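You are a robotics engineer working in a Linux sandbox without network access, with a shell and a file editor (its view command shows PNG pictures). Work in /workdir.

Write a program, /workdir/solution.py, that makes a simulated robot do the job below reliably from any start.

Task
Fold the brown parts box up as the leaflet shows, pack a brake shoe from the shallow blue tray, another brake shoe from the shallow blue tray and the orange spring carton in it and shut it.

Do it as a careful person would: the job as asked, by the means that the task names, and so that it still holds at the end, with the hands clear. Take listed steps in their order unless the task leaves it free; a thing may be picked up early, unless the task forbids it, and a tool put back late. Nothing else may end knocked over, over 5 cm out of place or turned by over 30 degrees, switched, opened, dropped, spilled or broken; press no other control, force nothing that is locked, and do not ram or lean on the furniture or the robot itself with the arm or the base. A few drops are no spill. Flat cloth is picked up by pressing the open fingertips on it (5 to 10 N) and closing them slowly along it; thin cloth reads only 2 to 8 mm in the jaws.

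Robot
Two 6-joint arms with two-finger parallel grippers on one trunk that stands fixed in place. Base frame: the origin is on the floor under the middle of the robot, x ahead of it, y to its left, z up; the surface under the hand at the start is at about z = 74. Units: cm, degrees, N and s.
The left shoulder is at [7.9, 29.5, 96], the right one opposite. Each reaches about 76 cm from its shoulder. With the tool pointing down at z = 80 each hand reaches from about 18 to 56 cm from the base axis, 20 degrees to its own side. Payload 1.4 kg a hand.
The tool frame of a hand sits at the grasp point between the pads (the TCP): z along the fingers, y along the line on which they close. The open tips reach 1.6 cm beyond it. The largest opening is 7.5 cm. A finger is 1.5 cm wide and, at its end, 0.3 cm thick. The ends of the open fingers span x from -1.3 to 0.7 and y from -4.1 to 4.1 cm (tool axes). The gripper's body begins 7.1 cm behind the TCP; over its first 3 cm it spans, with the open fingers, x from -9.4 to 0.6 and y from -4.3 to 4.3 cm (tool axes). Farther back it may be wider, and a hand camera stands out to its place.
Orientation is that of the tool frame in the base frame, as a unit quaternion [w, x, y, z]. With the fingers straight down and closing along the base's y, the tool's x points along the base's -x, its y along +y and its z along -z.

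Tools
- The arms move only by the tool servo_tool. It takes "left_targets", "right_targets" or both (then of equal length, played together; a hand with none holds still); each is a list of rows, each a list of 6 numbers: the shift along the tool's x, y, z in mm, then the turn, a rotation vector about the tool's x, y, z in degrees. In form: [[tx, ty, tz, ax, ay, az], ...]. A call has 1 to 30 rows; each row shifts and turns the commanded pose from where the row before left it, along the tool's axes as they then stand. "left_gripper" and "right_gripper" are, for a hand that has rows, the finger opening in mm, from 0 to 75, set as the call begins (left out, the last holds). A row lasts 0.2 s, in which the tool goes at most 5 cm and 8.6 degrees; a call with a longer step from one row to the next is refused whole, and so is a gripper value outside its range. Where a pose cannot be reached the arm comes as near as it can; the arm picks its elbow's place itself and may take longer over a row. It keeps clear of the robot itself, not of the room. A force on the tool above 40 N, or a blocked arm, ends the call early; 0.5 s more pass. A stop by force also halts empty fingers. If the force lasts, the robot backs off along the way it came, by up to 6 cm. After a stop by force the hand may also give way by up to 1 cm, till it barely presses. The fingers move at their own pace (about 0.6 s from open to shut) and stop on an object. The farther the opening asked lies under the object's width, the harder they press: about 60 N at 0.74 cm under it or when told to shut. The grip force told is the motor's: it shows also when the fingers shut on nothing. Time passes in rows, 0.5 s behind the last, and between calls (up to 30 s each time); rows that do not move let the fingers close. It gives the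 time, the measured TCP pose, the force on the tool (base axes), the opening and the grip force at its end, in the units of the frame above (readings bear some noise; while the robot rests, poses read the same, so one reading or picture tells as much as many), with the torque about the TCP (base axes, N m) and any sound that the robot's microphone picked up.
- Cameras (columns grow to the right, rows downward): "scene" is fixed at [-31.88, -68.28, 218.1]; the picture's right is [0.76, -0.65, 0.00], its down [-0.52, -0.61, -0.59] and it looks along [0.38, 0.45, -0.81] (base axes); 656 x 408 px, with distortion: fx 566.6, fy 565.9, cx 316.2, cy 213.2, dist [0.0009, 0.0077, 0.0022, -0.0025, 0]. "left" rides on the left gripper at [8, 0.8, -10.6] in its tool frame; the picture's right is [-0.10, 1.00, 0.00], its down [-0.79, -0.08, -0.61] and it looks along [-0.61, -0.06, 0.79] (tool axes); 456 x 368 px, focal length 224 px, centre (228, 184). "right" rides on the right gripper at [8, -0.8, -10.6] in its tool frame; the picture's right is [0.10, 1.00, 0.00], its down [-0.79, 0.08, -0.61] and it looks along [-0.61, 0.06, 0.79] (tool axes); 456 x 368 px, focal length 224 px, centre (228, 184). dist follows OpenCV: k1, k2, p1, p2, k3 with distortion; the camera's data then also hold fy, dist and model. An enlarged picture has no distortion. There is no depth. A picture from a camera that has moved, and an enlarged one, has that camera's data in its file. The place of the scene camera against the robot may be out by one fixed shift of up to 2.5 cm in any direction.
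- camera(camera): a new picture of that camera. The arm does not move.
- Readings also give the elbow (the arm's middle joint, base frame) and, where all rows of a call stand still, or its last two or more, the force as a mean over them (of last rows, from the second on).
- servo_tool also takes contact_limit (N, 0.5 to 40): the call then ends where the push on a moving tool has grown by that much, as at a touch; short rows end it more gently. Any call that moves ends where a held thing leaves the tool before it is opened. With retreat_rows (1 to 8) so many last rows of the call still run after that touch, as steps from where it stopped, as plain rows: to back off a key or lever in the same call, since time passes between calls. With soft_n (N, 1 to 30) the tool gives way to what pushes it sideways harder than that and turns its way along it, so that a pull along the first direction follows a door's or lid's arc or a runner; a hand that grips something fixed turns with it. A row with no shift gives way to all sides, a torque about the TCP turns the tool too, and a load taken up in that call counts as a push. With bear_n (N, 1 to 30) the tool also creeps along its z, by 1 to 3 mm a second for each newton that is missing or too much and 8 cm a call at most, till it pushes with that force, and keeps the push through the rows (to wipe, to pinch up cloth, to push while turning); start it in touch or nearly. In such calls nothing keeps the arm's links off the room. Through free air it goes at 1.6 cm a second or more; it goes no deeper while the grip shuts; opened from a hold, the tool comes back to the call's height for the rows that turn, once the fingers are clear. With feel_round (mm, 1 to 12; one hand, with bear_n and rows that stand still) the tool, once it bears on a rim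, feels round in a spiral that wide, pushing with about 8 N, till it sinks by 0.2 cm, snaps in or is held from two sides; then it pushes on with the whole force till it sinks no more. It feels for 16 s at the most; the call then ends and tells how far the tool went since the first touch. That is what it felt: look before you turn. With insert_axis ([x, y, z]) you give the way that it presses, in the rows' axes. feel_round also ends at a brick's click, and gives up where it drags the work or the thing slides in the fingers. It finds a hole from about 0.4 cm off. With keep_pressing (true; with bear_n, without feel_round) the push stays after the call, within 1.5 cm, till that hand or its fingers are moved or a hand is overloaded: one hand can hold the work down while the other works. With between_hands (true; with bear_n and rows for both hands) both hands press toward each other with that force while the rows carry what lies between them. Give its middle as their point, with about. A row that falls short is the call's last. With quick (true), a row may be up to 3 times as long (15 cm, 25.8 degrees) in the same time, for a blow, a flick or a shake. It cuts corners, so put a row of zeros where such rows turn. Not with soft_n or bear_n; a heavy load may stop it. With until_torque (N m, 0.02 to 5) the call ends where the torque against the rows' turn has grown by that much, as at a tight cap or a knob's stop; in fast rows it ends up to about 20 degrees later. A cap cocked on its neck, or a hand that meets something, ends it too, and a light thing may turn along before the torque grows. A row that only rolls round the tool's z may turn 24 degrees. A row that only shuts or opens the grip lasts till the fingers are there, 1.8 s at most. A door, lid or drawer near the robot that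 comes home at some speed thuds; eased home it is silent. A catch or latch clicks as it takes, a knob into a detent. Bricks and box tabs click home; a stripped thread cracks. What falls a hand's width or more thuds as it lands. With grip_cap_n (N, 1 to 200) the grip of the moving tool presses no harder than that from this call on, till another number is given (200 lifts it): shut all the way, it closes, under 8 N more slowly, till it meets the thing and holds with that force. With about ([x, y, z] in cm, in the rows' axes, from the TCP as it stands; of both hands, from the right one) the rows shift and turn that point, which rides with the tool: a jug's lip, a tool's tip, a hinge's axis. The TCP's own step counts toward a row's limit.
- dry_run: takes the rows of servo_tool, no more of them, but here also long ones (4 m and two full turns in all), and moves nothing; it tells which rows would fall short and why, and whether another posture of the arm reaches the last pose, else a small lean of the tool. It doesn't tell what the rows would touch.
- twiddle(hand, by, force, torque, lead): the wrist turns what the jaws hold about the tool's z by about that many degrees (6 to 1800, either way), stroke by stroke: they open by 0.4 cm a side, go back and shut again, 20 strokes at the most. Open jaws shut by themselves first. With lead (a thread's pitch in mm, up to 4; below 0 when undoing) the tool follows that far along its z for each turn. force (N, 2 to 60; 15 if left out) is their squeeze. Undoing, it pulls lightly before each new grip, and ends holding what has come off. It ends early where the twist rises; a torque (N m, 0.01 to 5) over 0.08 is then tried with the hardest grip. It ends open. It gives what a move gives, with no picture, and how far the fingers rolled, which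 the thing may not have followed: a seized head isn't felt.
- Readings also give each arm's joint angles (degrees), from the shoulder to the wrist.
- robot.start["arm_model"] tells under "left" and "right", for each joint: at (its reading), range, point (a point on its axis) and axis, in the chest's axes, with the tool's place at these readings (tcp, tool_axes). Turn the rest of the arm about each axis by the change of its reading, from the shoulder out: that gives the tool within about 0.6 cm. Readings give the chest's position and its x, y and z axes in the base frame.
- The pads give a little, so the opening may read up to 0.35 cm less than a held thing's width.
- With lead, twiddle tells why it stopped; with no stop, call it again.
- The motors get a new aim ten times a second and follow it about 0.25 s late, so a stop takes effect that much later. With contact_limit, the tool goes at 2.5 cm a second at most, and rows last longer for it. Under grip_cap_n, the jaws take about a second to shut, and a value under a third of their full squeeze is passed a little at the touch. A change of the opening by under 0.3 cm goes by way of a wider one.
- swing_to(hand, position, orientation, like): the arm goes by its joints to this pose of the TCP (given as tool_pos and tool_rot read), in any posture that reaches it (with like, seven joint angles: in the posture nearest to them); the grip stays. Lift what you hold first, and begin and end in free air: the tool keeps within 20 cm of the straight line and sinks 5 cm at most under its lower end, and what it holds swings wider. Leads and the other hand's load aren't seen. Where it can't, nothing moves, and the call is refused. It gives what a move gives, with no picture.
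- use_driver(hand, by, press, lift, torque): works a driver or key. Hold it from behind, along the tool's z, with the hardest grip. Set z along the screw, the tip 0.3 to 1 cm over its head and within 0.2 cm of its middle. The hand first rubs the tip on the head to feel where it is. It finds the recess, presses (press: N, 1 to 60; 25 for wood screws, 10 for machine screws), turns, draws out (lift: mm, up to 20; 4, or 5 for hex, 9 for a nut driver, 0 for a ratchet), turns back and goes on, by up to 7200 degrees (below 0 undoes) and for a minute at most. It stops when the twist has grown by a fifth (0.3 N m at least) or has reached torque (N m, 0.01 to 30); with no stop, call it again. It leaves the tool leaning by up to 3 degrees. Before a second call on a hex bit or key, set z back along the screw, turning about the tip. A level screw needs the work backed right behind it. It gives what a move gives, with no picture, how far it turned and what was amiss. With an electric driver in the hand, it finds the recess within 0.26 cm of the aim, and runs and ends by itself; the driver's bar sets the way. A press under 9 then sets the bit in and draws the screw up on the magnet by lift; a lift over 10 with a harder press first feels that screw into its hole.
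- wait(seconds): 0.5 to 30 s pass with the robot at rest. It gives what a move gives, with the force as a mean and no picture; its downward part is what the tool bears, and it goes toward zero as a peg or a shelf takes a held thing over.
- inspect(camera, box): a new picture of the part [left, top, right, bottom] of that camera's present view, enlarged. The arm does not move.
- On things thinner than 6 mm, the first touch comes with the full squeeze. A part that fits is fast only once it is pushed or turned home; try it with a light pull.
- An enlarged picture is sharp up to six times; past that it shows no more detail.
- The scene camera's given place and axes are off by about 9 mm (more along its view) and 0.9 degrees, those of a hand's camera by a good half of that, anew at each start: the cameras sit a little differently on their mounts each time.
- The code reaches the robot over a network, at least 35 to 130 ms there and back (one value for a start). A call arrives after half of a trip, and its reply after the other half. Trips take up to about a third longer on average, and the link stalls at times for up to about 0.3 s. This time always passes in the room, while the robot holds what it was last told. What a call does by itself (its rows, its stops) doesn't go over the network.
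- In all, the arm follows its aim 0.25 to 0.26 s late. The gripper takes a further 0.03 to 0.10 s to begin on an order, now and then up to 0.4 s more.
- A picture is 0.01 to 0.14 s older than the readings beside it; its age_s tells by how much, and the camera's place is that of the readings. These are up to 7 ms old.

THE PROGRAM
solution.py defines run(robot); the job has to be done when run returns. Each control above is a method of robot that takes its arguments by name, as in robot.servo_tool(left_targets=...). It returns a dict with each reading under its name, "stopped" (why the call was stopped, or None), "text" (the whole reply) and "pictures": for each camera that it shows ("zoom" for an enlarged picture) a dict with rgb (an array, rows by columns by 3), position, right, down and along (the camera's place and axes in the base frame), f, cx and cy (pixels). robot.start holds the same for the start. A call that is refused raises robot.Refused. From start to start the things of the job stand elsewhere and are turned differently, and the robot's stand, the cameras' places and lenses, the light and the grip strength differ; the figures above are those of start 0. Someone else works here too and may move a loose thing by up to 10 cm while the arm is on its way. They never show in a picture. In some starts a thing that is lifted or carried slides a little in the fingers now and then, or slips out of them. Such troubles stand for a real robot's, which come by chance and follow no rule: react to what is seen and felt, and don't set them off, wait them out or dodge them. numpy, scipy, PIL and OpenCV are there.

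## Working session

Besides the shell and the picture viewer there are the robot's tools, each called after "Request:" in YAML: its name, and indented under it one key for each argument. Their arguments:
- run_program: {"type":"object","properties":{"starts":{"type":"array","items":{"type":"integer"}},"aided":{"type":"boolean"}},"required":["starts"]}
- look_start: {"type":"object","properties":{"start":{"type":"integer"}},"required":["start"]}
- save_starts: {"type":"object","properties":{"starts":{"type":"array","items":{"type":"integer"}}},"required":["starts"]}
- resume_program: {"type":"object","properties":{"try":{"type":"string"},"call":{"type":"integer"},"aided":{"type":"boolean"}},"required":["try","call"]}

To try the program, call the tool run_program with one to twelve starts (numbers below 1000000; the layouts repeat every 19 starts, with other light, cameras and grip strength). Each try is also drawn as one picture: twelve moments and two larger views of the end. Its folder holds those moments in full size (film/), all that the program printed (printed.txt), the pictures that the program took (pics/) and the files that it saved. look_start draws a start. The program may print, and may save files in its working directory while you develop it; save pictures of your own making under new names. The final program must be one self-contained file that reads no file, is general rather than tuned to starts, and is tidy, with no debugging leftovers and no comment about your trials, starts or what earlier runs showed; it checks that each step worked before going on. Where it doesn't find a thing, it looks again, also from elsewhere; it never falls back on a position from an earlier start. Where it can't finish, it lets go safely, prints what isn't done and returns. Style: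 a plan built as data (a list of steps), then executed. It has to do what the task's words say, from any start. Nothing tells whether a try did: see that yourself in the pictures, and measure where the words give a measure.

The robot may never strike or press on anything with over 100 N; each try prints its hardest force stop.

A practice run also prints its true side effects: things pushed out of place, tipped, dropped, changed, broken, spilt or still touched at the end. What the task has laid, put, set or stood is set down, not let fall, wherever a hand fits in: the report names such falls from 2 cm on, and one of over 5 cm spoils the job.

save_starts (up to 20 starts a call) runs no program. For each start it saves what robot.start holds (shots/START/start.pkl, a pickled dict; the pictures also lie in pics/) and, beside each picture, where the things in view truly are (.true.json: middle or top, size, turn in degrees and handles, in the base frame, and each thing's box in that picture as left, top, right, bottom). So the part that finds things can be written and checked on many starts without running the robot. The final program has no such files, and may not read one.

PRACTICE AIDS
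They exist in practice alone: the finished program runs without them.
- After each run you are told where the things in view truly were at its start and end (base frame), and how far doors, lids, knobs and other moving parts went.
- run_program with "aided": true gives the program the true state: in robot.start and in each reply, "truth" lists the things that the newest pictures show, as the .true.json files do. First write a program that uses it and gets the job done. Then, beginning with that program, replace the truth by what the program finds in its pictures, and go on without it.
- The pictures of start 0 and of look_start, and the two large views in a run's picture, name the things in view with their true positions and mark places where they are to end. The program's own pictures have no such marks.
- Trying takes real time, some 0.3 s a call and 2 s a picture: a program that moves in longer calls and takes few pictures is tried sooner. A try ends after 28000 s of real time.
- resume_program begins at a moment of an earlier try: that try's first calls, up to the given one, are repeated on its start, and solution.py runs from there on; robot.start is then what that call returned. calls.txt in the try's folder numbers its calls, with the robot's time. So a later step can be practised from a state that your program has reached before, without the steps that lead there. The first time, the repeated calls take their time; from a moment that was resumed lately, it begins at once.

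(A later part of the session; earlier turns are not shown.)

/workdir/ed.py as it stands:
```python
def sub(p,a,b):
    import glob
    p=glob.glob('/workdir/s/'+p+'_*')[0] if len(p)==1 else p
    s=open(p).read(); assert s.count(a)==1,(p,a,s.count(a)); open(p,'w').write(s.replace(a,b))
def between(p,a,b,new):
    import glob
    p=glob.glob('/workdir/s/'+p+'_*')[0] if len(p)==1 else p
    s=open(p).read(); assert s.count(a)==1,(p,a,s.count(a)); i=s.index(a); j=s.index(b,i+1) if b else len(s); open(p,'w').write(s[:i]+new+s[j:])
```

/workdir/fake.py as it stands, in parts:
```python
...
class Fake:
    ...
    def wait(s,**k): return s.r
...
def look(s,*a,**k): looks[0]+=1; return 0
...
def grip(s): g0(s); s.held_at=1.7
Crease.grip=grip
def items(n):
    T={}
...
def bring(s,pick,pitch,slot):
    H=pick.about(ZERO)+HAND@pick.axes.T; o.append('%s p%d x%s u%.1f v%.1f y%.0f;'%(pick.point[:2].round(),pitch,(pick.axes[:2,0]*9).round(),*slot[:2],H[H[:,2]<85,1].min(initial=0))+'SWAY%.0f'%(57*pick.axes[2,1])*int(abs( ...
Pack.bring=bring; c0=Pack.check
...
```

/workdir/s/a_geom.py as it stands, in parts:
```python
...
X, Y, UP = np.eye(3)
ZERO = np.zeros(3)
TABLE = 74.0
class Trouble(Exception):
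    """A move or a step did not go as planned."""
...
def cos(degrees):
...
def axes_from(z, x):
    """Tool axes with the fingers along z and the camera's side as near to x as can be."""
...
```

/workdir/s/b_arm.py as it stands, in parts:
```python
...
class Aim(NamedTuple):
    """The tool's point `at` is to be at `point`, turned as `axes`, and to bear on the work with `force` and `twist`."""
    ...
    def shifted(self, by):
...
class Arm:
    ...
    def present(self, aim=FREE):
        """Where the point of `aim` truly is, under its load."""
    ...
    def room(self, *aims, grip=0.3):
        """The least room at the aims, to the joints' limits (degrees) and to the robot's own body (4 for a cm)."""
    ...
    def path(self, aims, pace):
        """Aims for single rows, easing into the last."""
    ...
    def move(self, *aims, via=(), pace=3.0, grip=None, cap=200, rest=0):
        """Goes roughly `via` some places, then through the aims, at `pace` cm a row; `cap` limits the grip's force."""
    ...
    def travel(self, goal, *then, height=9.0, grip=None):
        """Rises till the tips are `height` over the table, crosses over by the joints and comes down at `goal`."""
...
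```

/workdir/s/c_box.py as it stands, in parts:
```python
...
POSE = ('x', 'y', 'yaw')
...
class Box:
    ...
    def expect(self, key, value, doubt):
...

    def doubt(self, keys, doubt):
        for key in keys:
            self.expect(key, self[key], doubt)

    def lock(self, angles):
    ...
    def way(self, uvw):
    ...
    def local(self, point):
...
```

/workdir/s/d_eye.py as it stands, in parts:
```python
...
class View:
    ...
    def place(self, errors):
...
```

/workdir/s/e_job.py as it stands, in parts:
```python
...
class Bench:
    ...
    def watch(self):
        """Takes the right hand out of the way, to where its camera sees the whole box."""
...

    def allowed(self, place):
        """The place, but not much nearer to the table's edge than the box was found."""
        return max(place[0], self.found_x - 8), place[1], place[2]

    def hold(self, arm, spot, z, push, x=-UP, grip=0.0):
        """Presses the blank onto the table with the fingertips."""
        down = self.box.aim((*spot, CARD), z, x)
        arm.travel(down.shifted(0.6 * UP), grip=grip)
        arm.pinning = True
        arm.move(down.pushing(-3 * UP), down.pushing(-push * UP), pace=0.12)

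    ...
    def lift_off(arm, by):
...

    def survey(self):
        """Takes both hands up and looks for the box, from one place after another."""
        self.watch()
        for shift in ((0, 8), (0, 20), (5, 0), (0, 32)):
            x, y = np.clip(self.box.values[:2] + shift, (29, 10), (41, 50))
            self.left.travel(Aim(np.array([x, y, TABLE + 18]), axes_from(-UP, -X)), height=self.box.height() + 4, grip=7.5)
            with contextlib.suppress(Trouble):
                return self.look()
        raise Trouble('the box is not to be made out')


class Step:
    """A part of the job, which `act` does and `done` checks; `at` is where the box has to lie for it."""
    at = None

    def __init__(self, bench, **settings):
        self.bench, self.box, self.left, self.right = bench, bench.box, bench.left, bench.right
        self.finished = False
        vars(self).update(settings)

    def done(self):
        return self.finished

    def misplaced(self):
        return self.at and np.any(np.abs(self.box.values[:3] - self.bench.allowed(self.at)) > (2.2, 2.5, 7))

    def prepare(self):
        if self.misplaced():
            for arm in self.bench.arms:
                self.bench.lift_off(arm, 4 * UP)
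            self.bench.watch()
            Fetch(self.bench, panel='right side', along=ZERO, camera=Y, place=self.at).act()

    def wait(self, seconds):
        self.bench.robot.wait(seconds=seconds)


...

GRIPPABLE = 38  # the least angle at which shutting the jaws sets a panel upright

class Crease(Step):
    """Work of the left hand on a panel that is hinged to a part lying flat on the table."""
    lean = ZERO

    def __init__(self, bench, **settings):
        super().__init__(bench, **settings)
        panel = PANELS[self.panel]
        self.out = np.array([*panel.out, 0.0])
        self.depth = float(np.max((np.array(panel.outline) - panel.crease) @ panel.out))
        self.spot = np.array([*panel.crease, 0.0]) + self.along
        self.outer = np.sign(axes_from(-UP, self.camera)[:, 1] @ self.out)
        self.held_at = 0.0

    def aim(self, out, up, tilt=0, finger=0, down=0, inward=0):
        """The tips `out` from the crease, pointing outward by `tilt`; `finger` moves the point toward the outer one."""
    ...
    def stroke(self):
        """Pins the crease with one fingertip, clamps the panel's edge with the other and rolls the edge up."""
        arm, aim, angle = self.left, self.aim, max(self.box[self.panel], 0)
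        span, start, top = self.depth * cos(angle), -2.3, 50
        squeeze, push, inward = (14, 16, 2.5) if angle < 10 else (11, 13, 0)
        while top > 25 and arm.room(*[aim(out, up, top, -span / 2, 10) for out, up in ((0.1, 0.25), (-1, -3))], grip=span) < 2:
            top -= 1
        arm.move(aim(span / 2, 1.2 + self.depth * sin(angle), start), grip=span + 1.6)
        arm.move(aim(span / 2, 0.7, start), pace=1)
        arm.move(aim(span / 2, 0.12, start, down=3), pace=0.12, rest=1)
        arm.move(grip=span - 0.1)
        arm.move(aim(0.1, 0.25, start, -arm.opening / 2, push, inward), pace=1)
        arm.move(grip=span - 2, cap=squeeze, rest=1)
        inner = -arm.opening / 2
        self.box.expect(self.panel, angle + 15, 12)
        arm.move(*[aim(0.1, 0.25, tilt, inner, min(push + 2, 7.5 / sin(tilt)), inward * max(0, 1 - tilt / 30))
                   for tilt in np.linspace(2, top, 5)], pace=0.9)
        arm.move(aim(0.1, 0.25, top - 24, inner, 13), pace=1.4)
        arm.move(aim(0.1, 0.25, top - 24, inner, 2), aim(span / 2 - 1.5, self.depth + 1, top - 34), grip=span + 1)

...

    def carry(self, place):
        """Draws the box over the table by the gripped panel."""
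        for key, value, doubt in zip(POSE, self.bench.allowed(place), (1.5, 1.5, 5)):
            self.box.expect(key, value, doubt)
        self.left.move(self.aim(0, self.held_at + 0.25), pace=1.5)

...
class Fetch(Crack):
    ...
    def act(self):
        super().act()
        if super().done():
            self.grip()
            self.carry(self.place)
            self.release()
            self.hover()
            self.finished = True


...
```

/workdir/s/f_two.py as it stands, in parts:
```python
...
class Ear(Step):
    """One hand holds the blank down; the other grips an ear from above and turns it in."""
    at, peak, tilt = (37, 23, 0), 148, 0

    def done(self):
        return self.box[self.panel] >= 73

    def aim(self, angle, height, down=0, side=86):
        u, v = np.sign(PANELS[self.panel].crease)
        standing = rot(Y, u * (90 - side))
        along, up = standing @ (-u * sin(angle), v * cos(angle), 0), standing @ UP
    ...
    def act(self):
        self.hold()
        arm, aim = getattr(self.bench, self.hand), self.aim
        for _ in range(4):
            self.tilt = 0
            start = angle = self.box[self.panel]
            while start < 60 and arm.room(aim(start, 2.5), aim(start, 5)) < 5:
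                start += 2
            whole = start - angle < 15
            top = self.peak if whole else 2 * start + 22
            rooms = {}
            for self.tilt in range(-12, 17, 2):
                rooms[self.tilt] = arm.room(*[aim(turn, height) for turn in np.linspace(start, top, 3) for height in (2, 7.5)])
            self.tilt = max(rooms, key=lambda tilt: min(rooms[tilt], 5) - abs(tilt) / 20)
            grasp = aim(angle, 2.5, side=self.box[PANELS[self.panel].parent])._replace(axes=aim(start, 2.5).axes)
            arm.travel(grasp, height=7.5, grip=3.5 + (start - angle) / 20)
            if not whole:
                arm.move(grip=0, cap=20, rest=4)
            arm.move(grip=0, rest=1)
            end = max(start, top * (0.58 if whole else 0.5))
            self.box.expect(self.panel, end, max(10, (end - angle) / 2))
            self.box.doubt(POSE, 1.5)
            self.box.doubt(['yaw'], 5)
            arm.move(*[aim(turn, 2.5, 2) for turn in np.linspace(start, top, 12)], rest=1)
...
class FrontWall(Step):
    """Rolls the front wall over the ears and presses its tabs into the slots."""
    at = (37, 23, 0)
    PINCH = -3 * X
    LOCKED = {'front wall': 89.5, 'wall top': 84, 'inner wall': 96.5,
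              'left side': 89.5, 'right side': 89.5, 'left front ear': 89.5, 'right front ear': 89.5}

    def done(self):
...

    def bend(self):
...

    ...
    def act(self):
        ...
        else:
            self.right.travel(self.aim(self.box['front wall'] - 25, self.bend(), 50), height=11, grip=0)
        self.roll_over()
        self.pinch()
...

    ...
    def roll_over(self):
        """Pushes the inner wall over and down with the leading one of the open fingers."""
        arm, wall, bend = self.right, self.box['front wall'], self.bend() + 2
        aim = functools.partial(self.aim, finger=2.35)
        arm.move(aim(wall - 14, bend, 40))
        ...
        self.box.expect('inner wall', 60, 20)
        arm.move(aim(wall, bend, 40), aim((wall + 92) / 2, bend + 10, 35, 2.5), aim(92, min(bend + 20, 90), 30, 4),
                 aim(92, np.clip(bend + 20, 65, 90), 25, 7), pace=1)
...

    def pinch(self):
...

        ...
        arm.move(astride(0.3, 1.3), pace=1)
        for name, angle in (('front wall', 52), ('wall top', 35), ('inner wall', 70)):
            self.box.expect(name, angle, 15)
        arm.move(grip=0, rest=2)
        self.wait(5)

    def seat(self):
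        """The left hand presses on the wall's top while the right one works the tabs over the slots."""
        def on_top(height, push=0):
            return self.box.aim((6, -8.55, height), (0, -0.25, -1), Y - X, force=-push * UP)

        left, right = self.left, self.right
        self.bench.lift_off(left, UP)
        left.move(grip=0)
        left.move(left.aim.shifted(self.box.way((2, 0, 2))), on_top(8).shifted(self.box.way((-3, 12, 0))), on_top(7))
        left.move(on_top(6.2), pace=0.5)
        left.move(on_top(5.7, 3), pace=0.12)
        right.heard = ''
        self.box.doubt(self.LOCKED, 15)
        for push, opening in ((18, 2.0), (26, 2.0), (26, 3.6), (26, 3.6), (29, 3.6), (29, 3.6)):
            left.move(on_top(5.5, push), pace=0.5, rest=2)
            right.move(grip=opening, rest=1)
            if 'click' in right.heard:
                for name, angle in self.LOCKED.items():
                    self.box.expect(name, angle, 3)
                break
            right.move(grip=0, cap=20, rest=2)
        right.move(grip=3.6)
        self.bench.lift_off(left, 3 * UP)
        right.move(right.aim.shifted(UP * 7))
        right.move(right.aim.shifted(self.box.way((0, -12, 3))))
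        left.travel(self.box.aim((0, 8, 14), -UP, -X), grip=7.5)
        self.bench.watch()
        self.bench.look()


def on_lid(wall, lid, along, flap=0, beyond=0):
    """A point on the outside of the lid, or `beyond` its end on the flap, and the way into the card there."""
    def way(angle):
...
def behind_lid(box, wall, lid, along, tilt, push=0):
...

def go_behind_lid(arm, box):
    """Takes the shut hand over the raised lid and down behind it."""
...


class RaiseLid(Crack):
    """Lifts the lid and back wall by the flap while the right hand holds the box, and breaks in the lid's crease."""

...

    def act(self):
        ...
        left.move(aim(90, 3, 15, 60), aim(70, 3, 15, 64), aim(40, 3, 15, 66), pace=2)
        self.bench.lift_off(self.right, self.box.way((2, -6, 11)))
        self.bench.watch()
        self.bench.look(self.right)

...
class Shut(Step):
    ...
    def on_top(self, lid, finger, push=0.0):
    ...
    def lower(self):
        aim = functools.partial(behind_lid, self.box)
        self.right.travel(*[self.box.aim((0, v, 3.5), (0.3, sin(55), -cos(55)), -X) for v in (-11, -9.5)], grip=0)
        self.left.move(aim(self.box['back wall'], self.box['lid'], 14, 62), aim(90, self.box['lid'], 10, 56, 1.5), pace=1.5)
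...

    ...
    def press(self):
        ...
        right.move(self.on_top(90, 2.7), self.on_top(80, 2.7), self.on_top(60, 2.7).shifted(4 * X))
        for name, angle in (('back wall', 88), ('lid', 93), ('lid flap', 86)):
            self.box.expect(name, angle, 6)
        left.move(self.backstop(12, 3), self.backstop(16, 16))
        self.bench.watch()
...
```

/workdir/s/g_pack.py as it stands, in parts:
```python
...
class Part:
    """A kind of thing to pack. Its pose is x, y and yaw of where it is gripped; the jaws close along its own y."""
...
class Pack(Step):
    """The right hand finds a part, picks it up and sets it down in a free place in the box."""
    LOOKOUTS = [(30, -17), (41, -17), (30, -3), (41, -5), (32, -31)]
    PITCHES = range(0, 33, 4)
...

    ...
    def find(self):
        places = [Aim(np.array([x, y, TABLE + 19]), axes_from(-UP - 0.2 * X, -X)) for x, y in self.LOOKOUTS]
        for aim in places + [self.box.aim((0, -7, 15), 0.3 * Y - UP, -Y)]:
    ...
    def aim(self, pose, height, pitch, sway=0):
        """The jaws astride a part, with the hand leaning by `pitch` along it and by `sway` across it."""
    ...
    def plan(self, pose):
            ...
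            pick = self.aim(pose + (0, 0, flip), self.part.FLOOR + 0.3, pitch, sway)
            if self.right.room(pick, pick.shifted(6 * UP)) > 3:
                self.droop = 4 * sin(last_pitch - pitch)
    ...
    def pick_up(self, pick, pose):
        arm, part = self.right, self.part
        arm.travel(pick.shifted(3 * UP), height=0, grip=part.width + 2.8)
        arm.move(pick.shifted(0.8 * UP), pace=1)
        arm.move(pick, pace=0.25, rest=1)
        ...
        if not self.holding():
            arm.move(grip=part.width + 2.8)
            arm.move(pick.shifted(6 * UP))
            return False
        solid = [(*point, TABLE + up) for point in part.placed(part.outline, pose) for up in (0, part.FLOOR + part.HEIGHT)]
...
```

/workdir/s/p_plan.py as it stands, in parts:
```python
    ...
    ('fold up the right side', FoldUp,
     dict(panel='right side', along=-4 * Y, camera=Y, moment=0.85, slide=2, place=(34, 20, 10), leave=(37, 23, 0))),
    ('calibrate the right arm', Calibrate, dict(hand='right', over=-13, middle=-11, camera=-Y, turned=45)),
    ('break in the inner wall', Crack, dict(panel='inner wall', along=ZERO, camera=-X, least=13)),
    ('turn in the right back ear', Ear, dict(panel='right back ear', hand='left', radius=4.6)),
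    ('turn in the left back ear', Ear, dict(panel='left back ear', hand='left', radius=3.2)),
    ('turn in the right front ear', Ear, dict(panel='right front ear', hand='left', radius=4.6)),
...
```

```bash
cd /workdir && for s in 38 42 47 49; do echo == $s; ./tr.py 091_start$s 0 999 "FW WT IW" | grep seat | grep '|L' | cut -c1-120 | head -7; done
```

```text
== 38
284 seat:1249 38.2 23.8 5.3  | 90 58 122 |L 0.0 3.5 1.3 d 0.1 -0.1 0.1 o0.0
285 seat:1250 38.3 23.7 5.2  | 90 58 122 |L 6.0 -8.5 7.0 d 0.0 0.2 0.2 o0.0
286 seat:1251 38.3 23.7 5.2  | 90 58 122 |L 6.0 -8.5 6.2 d 0.1 0.1 0.0 o0.0
287 seat:1252 38.3 23.7 5.2  | 90 58 122 |L 6.0 -8.5 5.7 d -0.3 0.4 -0.7 o0.0
288 seat:1256 38.2 23.7 5.2  | 90 58 121 |L 6.0 -8.5 5.5 d -1.5 2.1 -3.6 o0.0
291 seat:1256 38.3 23.3 4.4 t1 | 90 59 121 |L 6.0 -8.5 5.5 d -2.3 2.8 -4.8 o0.0
294 seat:1256 38.2 22.9 4.7  | 91 58 122 |L 6.0 -8.5 5.5 d -2.4 2.8 -5.0 o0.0
== 42
305 seat:1249 38.3 23.3 5.2  | 90 59 121 |L -0.0 3.5 1.3 d -0.1 -0.1 0.0 o0.0
306 seat:1250 38.3 23.2 5.2  | 90 59 121 |L 6.0 -8.6 7.0 d -0.1 -0.1 0.1 o0.0
307 seat:1251 38.3 23.2 5.3  | 90 59 121 |L 6.0 -8.6 6.2 d -0.2 -0.2 0.1 o0.0
308 seat:1252 38.3 23.2 5.3  | 90 59 121 |L 6.0 -8.6 5.7 d -0.3 0.1 -0.1 o0.0
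309 seat:1256 38.3 23.2 5.5  | 90 59 120 |L 6.0 -8.6 5.5 d -0.4 -0.0 0.0 o0.0
312 seat:1256 38.3 23.2 5.3  | 90 67 113 |L 6.0 -8.6 5.5 d -0.3 -0.0 -0.0 o0.0
315 seat:1256 38.3 23.2 5.5  | 90 71 109 |L 6.0 -8.6 5.5 d -0.3 -0.0 -0.1 o0.0
== 47
280 seat:1249 38.7 23.1 5.6  | 90 58 121 |L -0.0 3.5 1.3 d -0.1 -0.1 0.1 o0.0
281 seat:1250 38.7 23.1 5.8  | 90 58 121 |L 6.0 -8.6 7.0 d 0.0 -0.0 0.1 o0.0
282 seat:1251 38.7 23.1 5.8  | 90 58 121 |L 6.0 -8.6 6.2 d -0.1 0.0 -0.0 o0.0
283 seat:1252 38.7 23.1 5.8  | 90 58 121 |L 6.0 -8.6 5.7 d -0.2 0.1 -0.0 o0.0
284 seat:1256 38.7 23.1 6.0  | 90 59 121 |L 6.0 -8.6 5.5 d -0.2 0.1 -0.0 o0.0
287 seat:1256 38.7 23.1 5.6  | 90 70 110 |L 6.0 -8.6 5.5 d -0.2 0.1 -0.1 o0.0
290 seat:1256 38.7 23.1 6.0  | 90 70 110 |L 6.0 -8.6 5.5 d -0.1 0.1 -0.1 o0.0
== 49
286 seat:1249 37.3 23.2 3.8  | 90 59 121 |L -0.0 3.5 1.3 d 0.1 -0.1 0.1 o0.0
287 seat:1250 37.3 23.2 4.0  | 90 59 121 |L 6.0 -8.6 7.0 d -0.0 -0.1 0.1 o0.0
288 seat:1251 37.3 23.2 4.0  | 90 59 121 |L 6.0 -8.6 6.2 d 0.1 -0.2 0.2 o0.0
289 seat:1252 37.3 23.2 4.0  | 90 59 121 |L 6.0 -8.6 5.7 d -0.2 0.0 -0.1 o0.0
290 seat:1256 37.3 23.2 4.1  | 90 59 120 |L 6.0 -8.6 5.5 d -0.2 -0.0 0.1 o0.0
293 seat:1256 37.3 23.2 3.8  | 90 71 109 |L 6.0 -8.6 5.5 d -0.2 0.1 0.0 o0.0
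299 seat:1267 37.3 23.2 3.8  | 89 87 92 |L -0.0 8.0 14.0 d -0.1 0.0 0.1 o7.5
```

```bash
cd /workdir && cp -r s s_091 && cat > /tmp/e1.py <<'EOF'
from ed import *
# 1 stroke
sub('e',"GRIPPABLE = 38","GRIPPABLE = 40")
sub('e',"        self.held_at = 0.0\n","        self.held_at = 0.0\n        self.drops = itertools.cycle((0.27, 0.35, 0.2))  # how much lower the outer fingertip lands than the inner one\n")
sub('e',"""        span, start, top = self.depth * cos(angle), -2.3, 50
        squeeze, push, inward = (14, 16, 2.5) if angle < 10 else (11, 13, 0)
""","""        squeeze, push, inward, drop = (14, 16, 2.5, next(self.drops)) if angle < 10 else (11, 13, 0, 0.18)
        span, top = self.depth * cos(angle), min(50, 78 - angle)
        start = -math.degrees(drop / span)
""")
sub('e',"arm.move(grip=span - 2, cap=squeeze, rest=1)","arm.move(grip=arm.opening - 0.7, cap=squeeze, rest=1)")
sub('e',"""        arm.move(aim(0.1, 0.25, top - 24, inner, 13), pace=1.4)
""","""        self.wait(self.dwell)
        arm.move(aim(0.1, 0.25, top - 24, inner, 13), pace=1.4)
""")
sub('e',"    lean = ZERO\n","    lean, dwell = ZERO, 3\n")
sub('p',"camera=-X, least=13)","camera=-X, least=13, dwell=0.5)")
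# 2 table edge
between('e',"    def allowed(self, place):","    def hold(",'''    def allowed(self, place, nearer=4.5):
        """The place, but at most so much `nearer` to the table's edge than the box was found."""
        return max(place[0], self.found_x - nearer), place[1], place[2]

''')
sub('e','''    def carry(self, place):
        """Draws the box over the table by the gripped panel."""
        for key, value, doubt in zip(POSE, self.bench.allowed(place), (1.5, 1.5, 5)):''','''    def carry(self, place, **bounds):
        """Draws the box over the table by the gripped panel."""
        for key, value, doubt in zip(POSE, self.bench.allowed(place, **bounds), (1.5, 1.5, 5)):''')
sub('e',"""                self.carry(self.place)
                if 1.2""","""                self.carry(self.place, nearer=8)
                if 1.2""")
sub('f',"        self.carry(self.place)\n","        self.carry(self.place, nearer=8)\n")
# 3 ears
sub('f',"at, peak, tilt = (37, 23, 0), 148, 0","at, peak, tilt, gape = (38, 23, 0), 148, 0, 3.5")
sub('f',"arm.room(aim(start, 2.5), aim(start, 5)) < 5","arm.room(aim(start, 2.5), aim(start, 5), grip=self.gape) < 5")
sub('f',"""arm.room(*[aim(turn, height) for turn in np.linspace(start, top, 3) for height in (2, 7.5)])""",
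"""arm.room(*[aim(turn, height) for turn in np.linspace(start, top, 3) for height in (2, 7.5)],
                                            grip=self.gape)""")
sub('f',"""            arm.travel(grasp, height=7.5, grip=3.5 + (start - angle) / 20)
""","""            arm.move(grip=self.gape + (start - angle) / 20)
            arm.travel(grasp, height=7.5)
""")
sub('p',"hand='left', radius=3.2)","hand='left', radius=3.2, gape=2.8)")
sub('p',"place=(34, 20, 10), leave=(37, 23, 0)","place=(34, 20, 10), leave=(38, 23, 0)")
sub('f',"    at = (37, 23, 0)\n    PINCH","    at = (38, 23, 0)\n    PINCH")
# 4 front wall
sub('f',"""            self.right.travel(self.aim(self.box['front wall'] - 25, self.bend(), 50), height=11, grip=0)
""","""            self.right.travel(self.aim(self.box['front wall'] - 14, min(self.bend(), 80), 40, finger=2.35), height=11, grip=4.5)
""")
sub('f',"self.box['front wall'], self.bend() + 2\n","self.box['front wall'], min(self.bend() + 2, 80)\n")
sub('f',"aim((wall + 92) / 2, bend + 10, 35, 2.5)","aim((wall + 92) / 2, min(bend + 10, 85), 35, 2.5)")
sub('f',"""        for name, angle in (('front wall', 52), ('wall top', 35), ('inner wall', 70)):
            self.box.expect(name, angle, 15)
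""","""        self.box.expect_all(self.SPRUNG_BACK, 15)
""")
sub('f',"""    LOCKED = {""","""    PINCHED = {'front wall': 90, 'wall top': 58.5, 'inner wall': 121.5}
    SPRUNG_BACK = {'front wall': 52, 'wall top': 35, 'inner wall': 70}
    LOCKED = {""")
between('f',"        def on_top(height, push=0):","        right.move(grip=3.6)\n",'''        def on_top(height, push=0):
            return self.box.aim((6, across, height), (0, -0.25, -1), Y - X, force=-push * UP)

        left, right, across, landed = self.left, self.right, -8.65, False
        self.bench.lift_off(left, UP)
        left.move(grip=0.7)
        left.move(left.aim.shifted(self.box.way((2, 0, 2))), on_top(8).shifted(self.box.way((-3, 12, 0))), on_top(7.5), rest=1)
        self.box.expect_all(self.PINCHED, 2)
        with contextlib.suppress(Trouble):
            self.bench.look(left)
        self.box.expect_all(self.SPRUNG_BACK, 15)
        right.heard = ''
        for push, opening in ((18, 2.0), (26, 2.0), (26, 3.6), (26, 3.6), (26, 3.6), (29, 3.6), (29, 3.6)):
            if not landed:
                left.move(on_top(6.3), pace=0.5)
                left.move(on_top(5.7, 3), pace=0.12)
            left.move(on_top(5.5, push), pace=0.5, rest=2)
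            _, now, height = self.box.local(left.present(left.aim).point)
            landed = height > 4.8
            if not landed:
                aside = self.box.way(Y) * (now - across)
                across -= 0.3 * np.sign(now - across)
                left.move(left.aim.shifted(aside), on_top(7.5).shifted(aside), on_top(7.5), pace=1)
                continue
            right.move(grip=opening, rest=1)
            if 'click' in right.heard:
                self.box.expect_all(self.LOCKED, 3)
                break
            right.move(grip=0, cap=20, rest=2)
''')
sub('f',"""        for name, angle in (('back wall', 88), ('lid', 93), ('lid flap', 86)):
            self.box.expect(name, angle, 6)
""","""        self.box.expect_all({'back wall': 88, 'lid': 93, 'lid flap': 86}, 6)
""")
sub('c',"""    def doubt(self, keys, doubt):
        for key in keys:
            self.expect(key, self[key], doubt)
""","""    def expect_all(self, values, doubt):
        for key, value in values.items():
            self.expect(key, value, doubt)

    def doubt(self, keys, doubt):
        self.expect_all({key: self[key] for key in keys}, doubt)
""")
# 5 lookouts
sub('g',"LOOKOUTS = [(30, -17), (41, -17), (30, -3), (41, -5), (32, -31)]","LOOKOUTS = [(30, -17, -0.2), (36, -15, 0.1), (46, -12, 0.45), (30, -3, -0.2), (36, -3, 0.1), (32, -31, 0)]  # x, y, lean")
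sub('g',"axes_from(-UP - 0.2 * X, -X)) for x, y in self.LOOKOUTS]","axes_from(lean * X - UP, -X)) for x, y, lean in self.LOOKOUTS]")
sub('g',"self.right.room(pick, pick.shifted(6 * UP)) > 3","self.right.room(pick, pick.shifted(6 * UP), grip=self.part.width + 2.8) > 3")
sub('g',"""        arm.travel(pick.shifted(3 * UP), height=0, grip=part.width + 2.8)
""","""        arm.move(grip=part.width + 2.8)
        arm.travel(pick.shifted(3 * UP), height=0)
""")
# 6 lid
between('f',"def go_behind_lid(arm, box):","class RaiseLid",'''def go_over_lid(arm, box):
    """Takes the hand back and up, to beyond the end of the raised lid."""
    beyond = on_lid(box['back wall'], box['lid'], 24)[0] + 5 * Y
    back = max(0, beyond[1] - 3 - box.local(arm.aim.point)[1])
    arm.move(box.aim(beyond, (0.5, -0.3, -1), -X), via=[arm.aim.shifted(box.way((0, back, 1)))], grip=0)


def go_behind_lid(arm, box):
    """Takes the shut hand over the raised lid and down behind it."""
    go_over_lid(arm, box)
    goal = behind_lid(box, box['back wall'], box['lid'] - 8, 15, 64)
    back = max(2, box.way(Y) @ (arm.aim.point - goal.point) - 3)
    arm.move(goal.shifted(box.way((0, back, 2))), goal)


''')
sub('f',"""        self.bench.lift_off(self.right, self.box.way((2, -6, 11)))
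""","""        go_over_lid(left, self.box)
        self.bench.lift_off(self.right, self.box.way((2, -6, 11)))
""")
sub('f',"""        self.right.travel(*[self.box.aim((0, v, 3.5)""","""        go_behind_lid(self.left, self.box)
        self.right.travel(*[self.box.aim((0, v, 3.5)""")
between('e',"    def survey(self):","class Step:",'''    def survey(self):
        """Takes both hands up and looks for the box, from one place after another."""
        self.watch()
        if self.box['back wall'] > 12:
            go_over_lid(self.left, self.box)
            with contextlib.suppress(Trouble):
                return self.look()
        height = self.box.height() + 5
        for shift in ((0, 8), (0, 20), (5, 0), (0, 32)):
            x, y = np.clip(self.box.values[:2] + shift, (29, 10), (41, 50))
            lookout = Aim(np.array([x, y, TABLE + max(18, height)]), axes_from((x - 33) / 30 * X - UP, -X))
            with contextlib.suppress(Trouble):
                self.left.travel(lookout, height=height, grip=7.5)
                return self.look()
        raise Trouble('the box is not to be made out')


''')
EOF
python3 - <<'EOF'
import sys; sys.path.insert(0,'/workdir'); exec(open('/tmp/e1.py').read())
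EOF
ls /tmp/lib.py; nproc; (python3 fake.py "[0,1,2,3,4]" & python3 fake.py "[11,9,18]" & python3 fake.py "[5,6,7,8,10]" & python3 fake.py "[12,13,14,15,16,17]"; wait) 2>&1 | cut -c1-420
```

```text
/tmp/lib.py
2
11 98 10 ('calibrate the right arm', 'the right hand cannot reach its place', ['act:149', 'travel:137']) 
9 451 11 8 NOT DONE roll the front wall over and lock its tabs [ 37. -13.] p8 x[ 0. -9.] u-4.2 v-1.0 y-25; [ 47. -12.] p12 x[ 1. -9.] u0.6 v-1.0 y-25; [ 26. -14.] p28 x[ 0. -8.] u5.0 v2.5 y-31; 
18 446 10 9 NOT DONE roll the front wall over and lock its tabs [53. -7.] p16 x[-0. -9.] u4.2 v-1.5 y-21; [44. -8.] p8 x[-1.  9.] u-4.2 v-1.0 y-17; [65. -7.] p28 x[ 1. -8.] u0.0 v3.0 y-24;SWAY-19 
5 452 11 8 NOT DONE roll the front wall over and lock its tabs [ 40. -16.] p16 x[-4. -8.] u4.2 v-1.5 y-29; [ 31. -13.] p8 x[-3. -8.] u-0.6 v-1.5 y-25; [ 50. -21.] p12 x[-4. -8.] u-5.2 v1.0 y-33; 
6 452 11 8 NOT DONE roll the front wall over and lock its tabs [ 33. -23.] p8 x[-1. -9.] u-4.2 v-1.0 y-35; [ 43. -23.] p12 x[ 0. -9.] u0.6 v-1.0 y-36; [ 22. -22.] p28 x[-2. -8.] u5.0 v2.5 y-39;SWAY16 
7 452 11 8 NOT DONE roll the front wall over and lock its tabs [ 39. -17.] p8 x[ 1. -9.] u-4.2 v-1.0 y-30; [ 49. -16.] p12 x[ 2. -9.] u0.6 v-1.0 y-29; [ 28. -19.] p28 x[ 1. -8.] u5.0 v2.5 y-36; 
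8 451 10 8 NOT DONE roll the front wall over and lock its tabs [ 51. -21.] p8 x[ 1. -9.] u-4.2 v-1.0 y-33; [ 60. -19.] p12 x[ 2. -9.] u0.6 v-1.0 y-32;SWAY-8 [ 40. -23.] p28 x[ 1. -8.] u5.0 v2.5 y-39; 
10 451 11 8 NOT DONE roll the front wall over and lock its tabs [ 39. -29.] p8 x[-1. -9.] u-4.2 v-1.0 y-41; [ 49. -29.] p12 x[ 0. -9.] u0.6 v-1.0 y-42; [ 28. -28.] p28 x[-1. -8.] u5.0 v2.5 y-45; 
0 451 10 8 NOT DONE roll the front wall over and lock its tabs [ 34. -13.] p8 x[-0. -9.] u-4.2 v-1.0 y-25; [ 44. -13.] p12 x[ 1. -9.] u0.6 v-1.0 y-26; [ 23. -13.] p28 x[-1. -8.] u5.0 v2.5 y-29;SWAY8 
1 452 11 8 NOT DONE roll the front wall over and lock its tabs [ 35. -16.] p8 x[-2. -9.] u-4.2 v-1.0 y-28; [ 44. -18.] p12 x[-1. -9.] u0.6 v-1.0 y-31; [ 24. -13.] p28 x[-2. -8.] u5.0 v2.5 y-30;SWAY4 
2 443 10 8 NOT DONE roll the front wall over and lock its tabs [ 35. -12.] p8 x[-2. -9.] u-4.2 v-1.0 y-24; [ 45. -13.] p12 x[-1. -9.] u0.6 v-1.0 y-26; [25. -9.] p28 x[-2. -8.] u5.0 v2.5 y-26;SWAY4 
3 451 10 8 NOT DONE roll the front wall over and lock its tabs [ 41. -23.] p8 x[-1. -9.] u-4.2 v-1.0 y-35; [ 50. -23.] p12 x[ 0. -9.] u0.6 v-1.0 y-36; [ 30. -22.] p28 x[-1. -8.] u5.0 v2.5 y-39; 
4 454 10 8 NOT DONE roll the front wall over and lock its tabs [ 35. -24.] p8 x[1. 9.] u-4.2 v-1.0 y-33; [ 26. -23.] p12 x[0. 9.] u0.6 v-1.0 y-31; [ 46. -25.] p28 x[1. 8.] u5.0 v2.5 y-23; 
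12 454 11 8 NOT DONE roll the front wall over and lock its tabs [ 45. -19.] p8 x[-2.  9.] u-4.2 v-1.0 y-28; [ 36. -22.] p12 x[-3.  8.] u0.6 v-1.0 y-31; [ 55. -16.] p28 x[ 2. -8.] u5.0 v2.5 y-33; 
13 452 11 8 NOT DONE roll the front wall over and lock its tabs [ 39. -14.] p8 x[-2. -9.] u-4.2 v-1.0 y-26; [ 49. -15.] p12 x[-1. -9.] u0.6 v-1.0 y-28; [ 28. -12.] p28 x[-2. -8.] u5.0 v2.5 y-28; 
14 452 11 8 NOT DONE roll the front wall over and lock its tabs [ 35. -22.] p8 x[ 1. -9.] u-4.2 v-1.0 y-34; [ 44. -20.] p12 x[ 2. -9.] u0.6 v-1.0 y-33; [ 24. -24.] p28 x[ 1. -8.] u5.0 v2.5 y-40;SWAY4 
15 451 11 8 NOT DONE roll the front wall over and lock its tabs [ 31. -16.] p8 x[-9. -0.] u-4.2 v-1.0 y-21; [ 32. -26.] p12 x[-9. -1.] u0.6 v-1.0 y-31; [29. -5.] p28 x[-9. -0.] u5.0 v2.5 y-10; 
16 451 10 8 NOT DONE roll the front wall over and lock its tabs [ 43. -14.] p8 x[ 0. -9.] u-4.2 v-1.0 y-26; [ 52. -12.] p12 x[ 1. -9.] u0.6 v-1.0 y-25; [ 32. -14.] p28 x[ 0. -8.] u5.0 v2.5 y-31; 
17 451 10 8 NOT DONE roll the front wall over and lock its tabs [ 40. -16.] p8 x[-1. -9.] u-4.2 v-1.0 y-28; [ 50. -15.] p12 x[ 0. -9.] u0.6 v-1.0 y-28; [ 29. -16.] p28 x[-1. -8.] u5.0 v2.5 y-32; 
```

```bash
cd /workdir && python3 - <<'EOF'
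from ed import *
sub('p',"over=-13,","over=-16.5,")
sub('fake.py',"Crease.grip=grip\n","""Crease.grip=grip; s0=FrontWall.seat
def seat(s):
    s.left.present=lambda a=None:s.left.aim; s0(s); del s.left.present
FrontWall.seat=seat; f0=Pack.find
def find(s):
    if not b.packed:
        l=Part.locate; Part.locate=lambda *a:None
        try: f0(s)
        except Trouble as e:
            if 'seen' not in str(e): o.append('LOOKOUT')
        Part.locate=l; b.survey()
    return f0(s)
Pack.find=find; r0=Crease.roll
def roll(s,*a): r0(s,*a); o.append('%.0f'%s.box[s.panel])
Crease.roll=roll
""")
sub('fake.py',"o.append('%s p%d","'v' in sys.argv and o.append('%s p%d")
EOF
(python3 fake.py "[0,16,9]" & python3 fake.py "[11,18]"; wait) 2>&1 | cut -c1-620
```

```text
11 429 10 91 91 8 92 92 
18 432 10 91 91 9 92 92 
0 437 10 91 91 8 92 92 
16 437 10 91 91 8 92 92 
9 437 11 91 91 8 92 92 
```

```bash
cd /workdir && ./b.py
```

```text
(no output)
```

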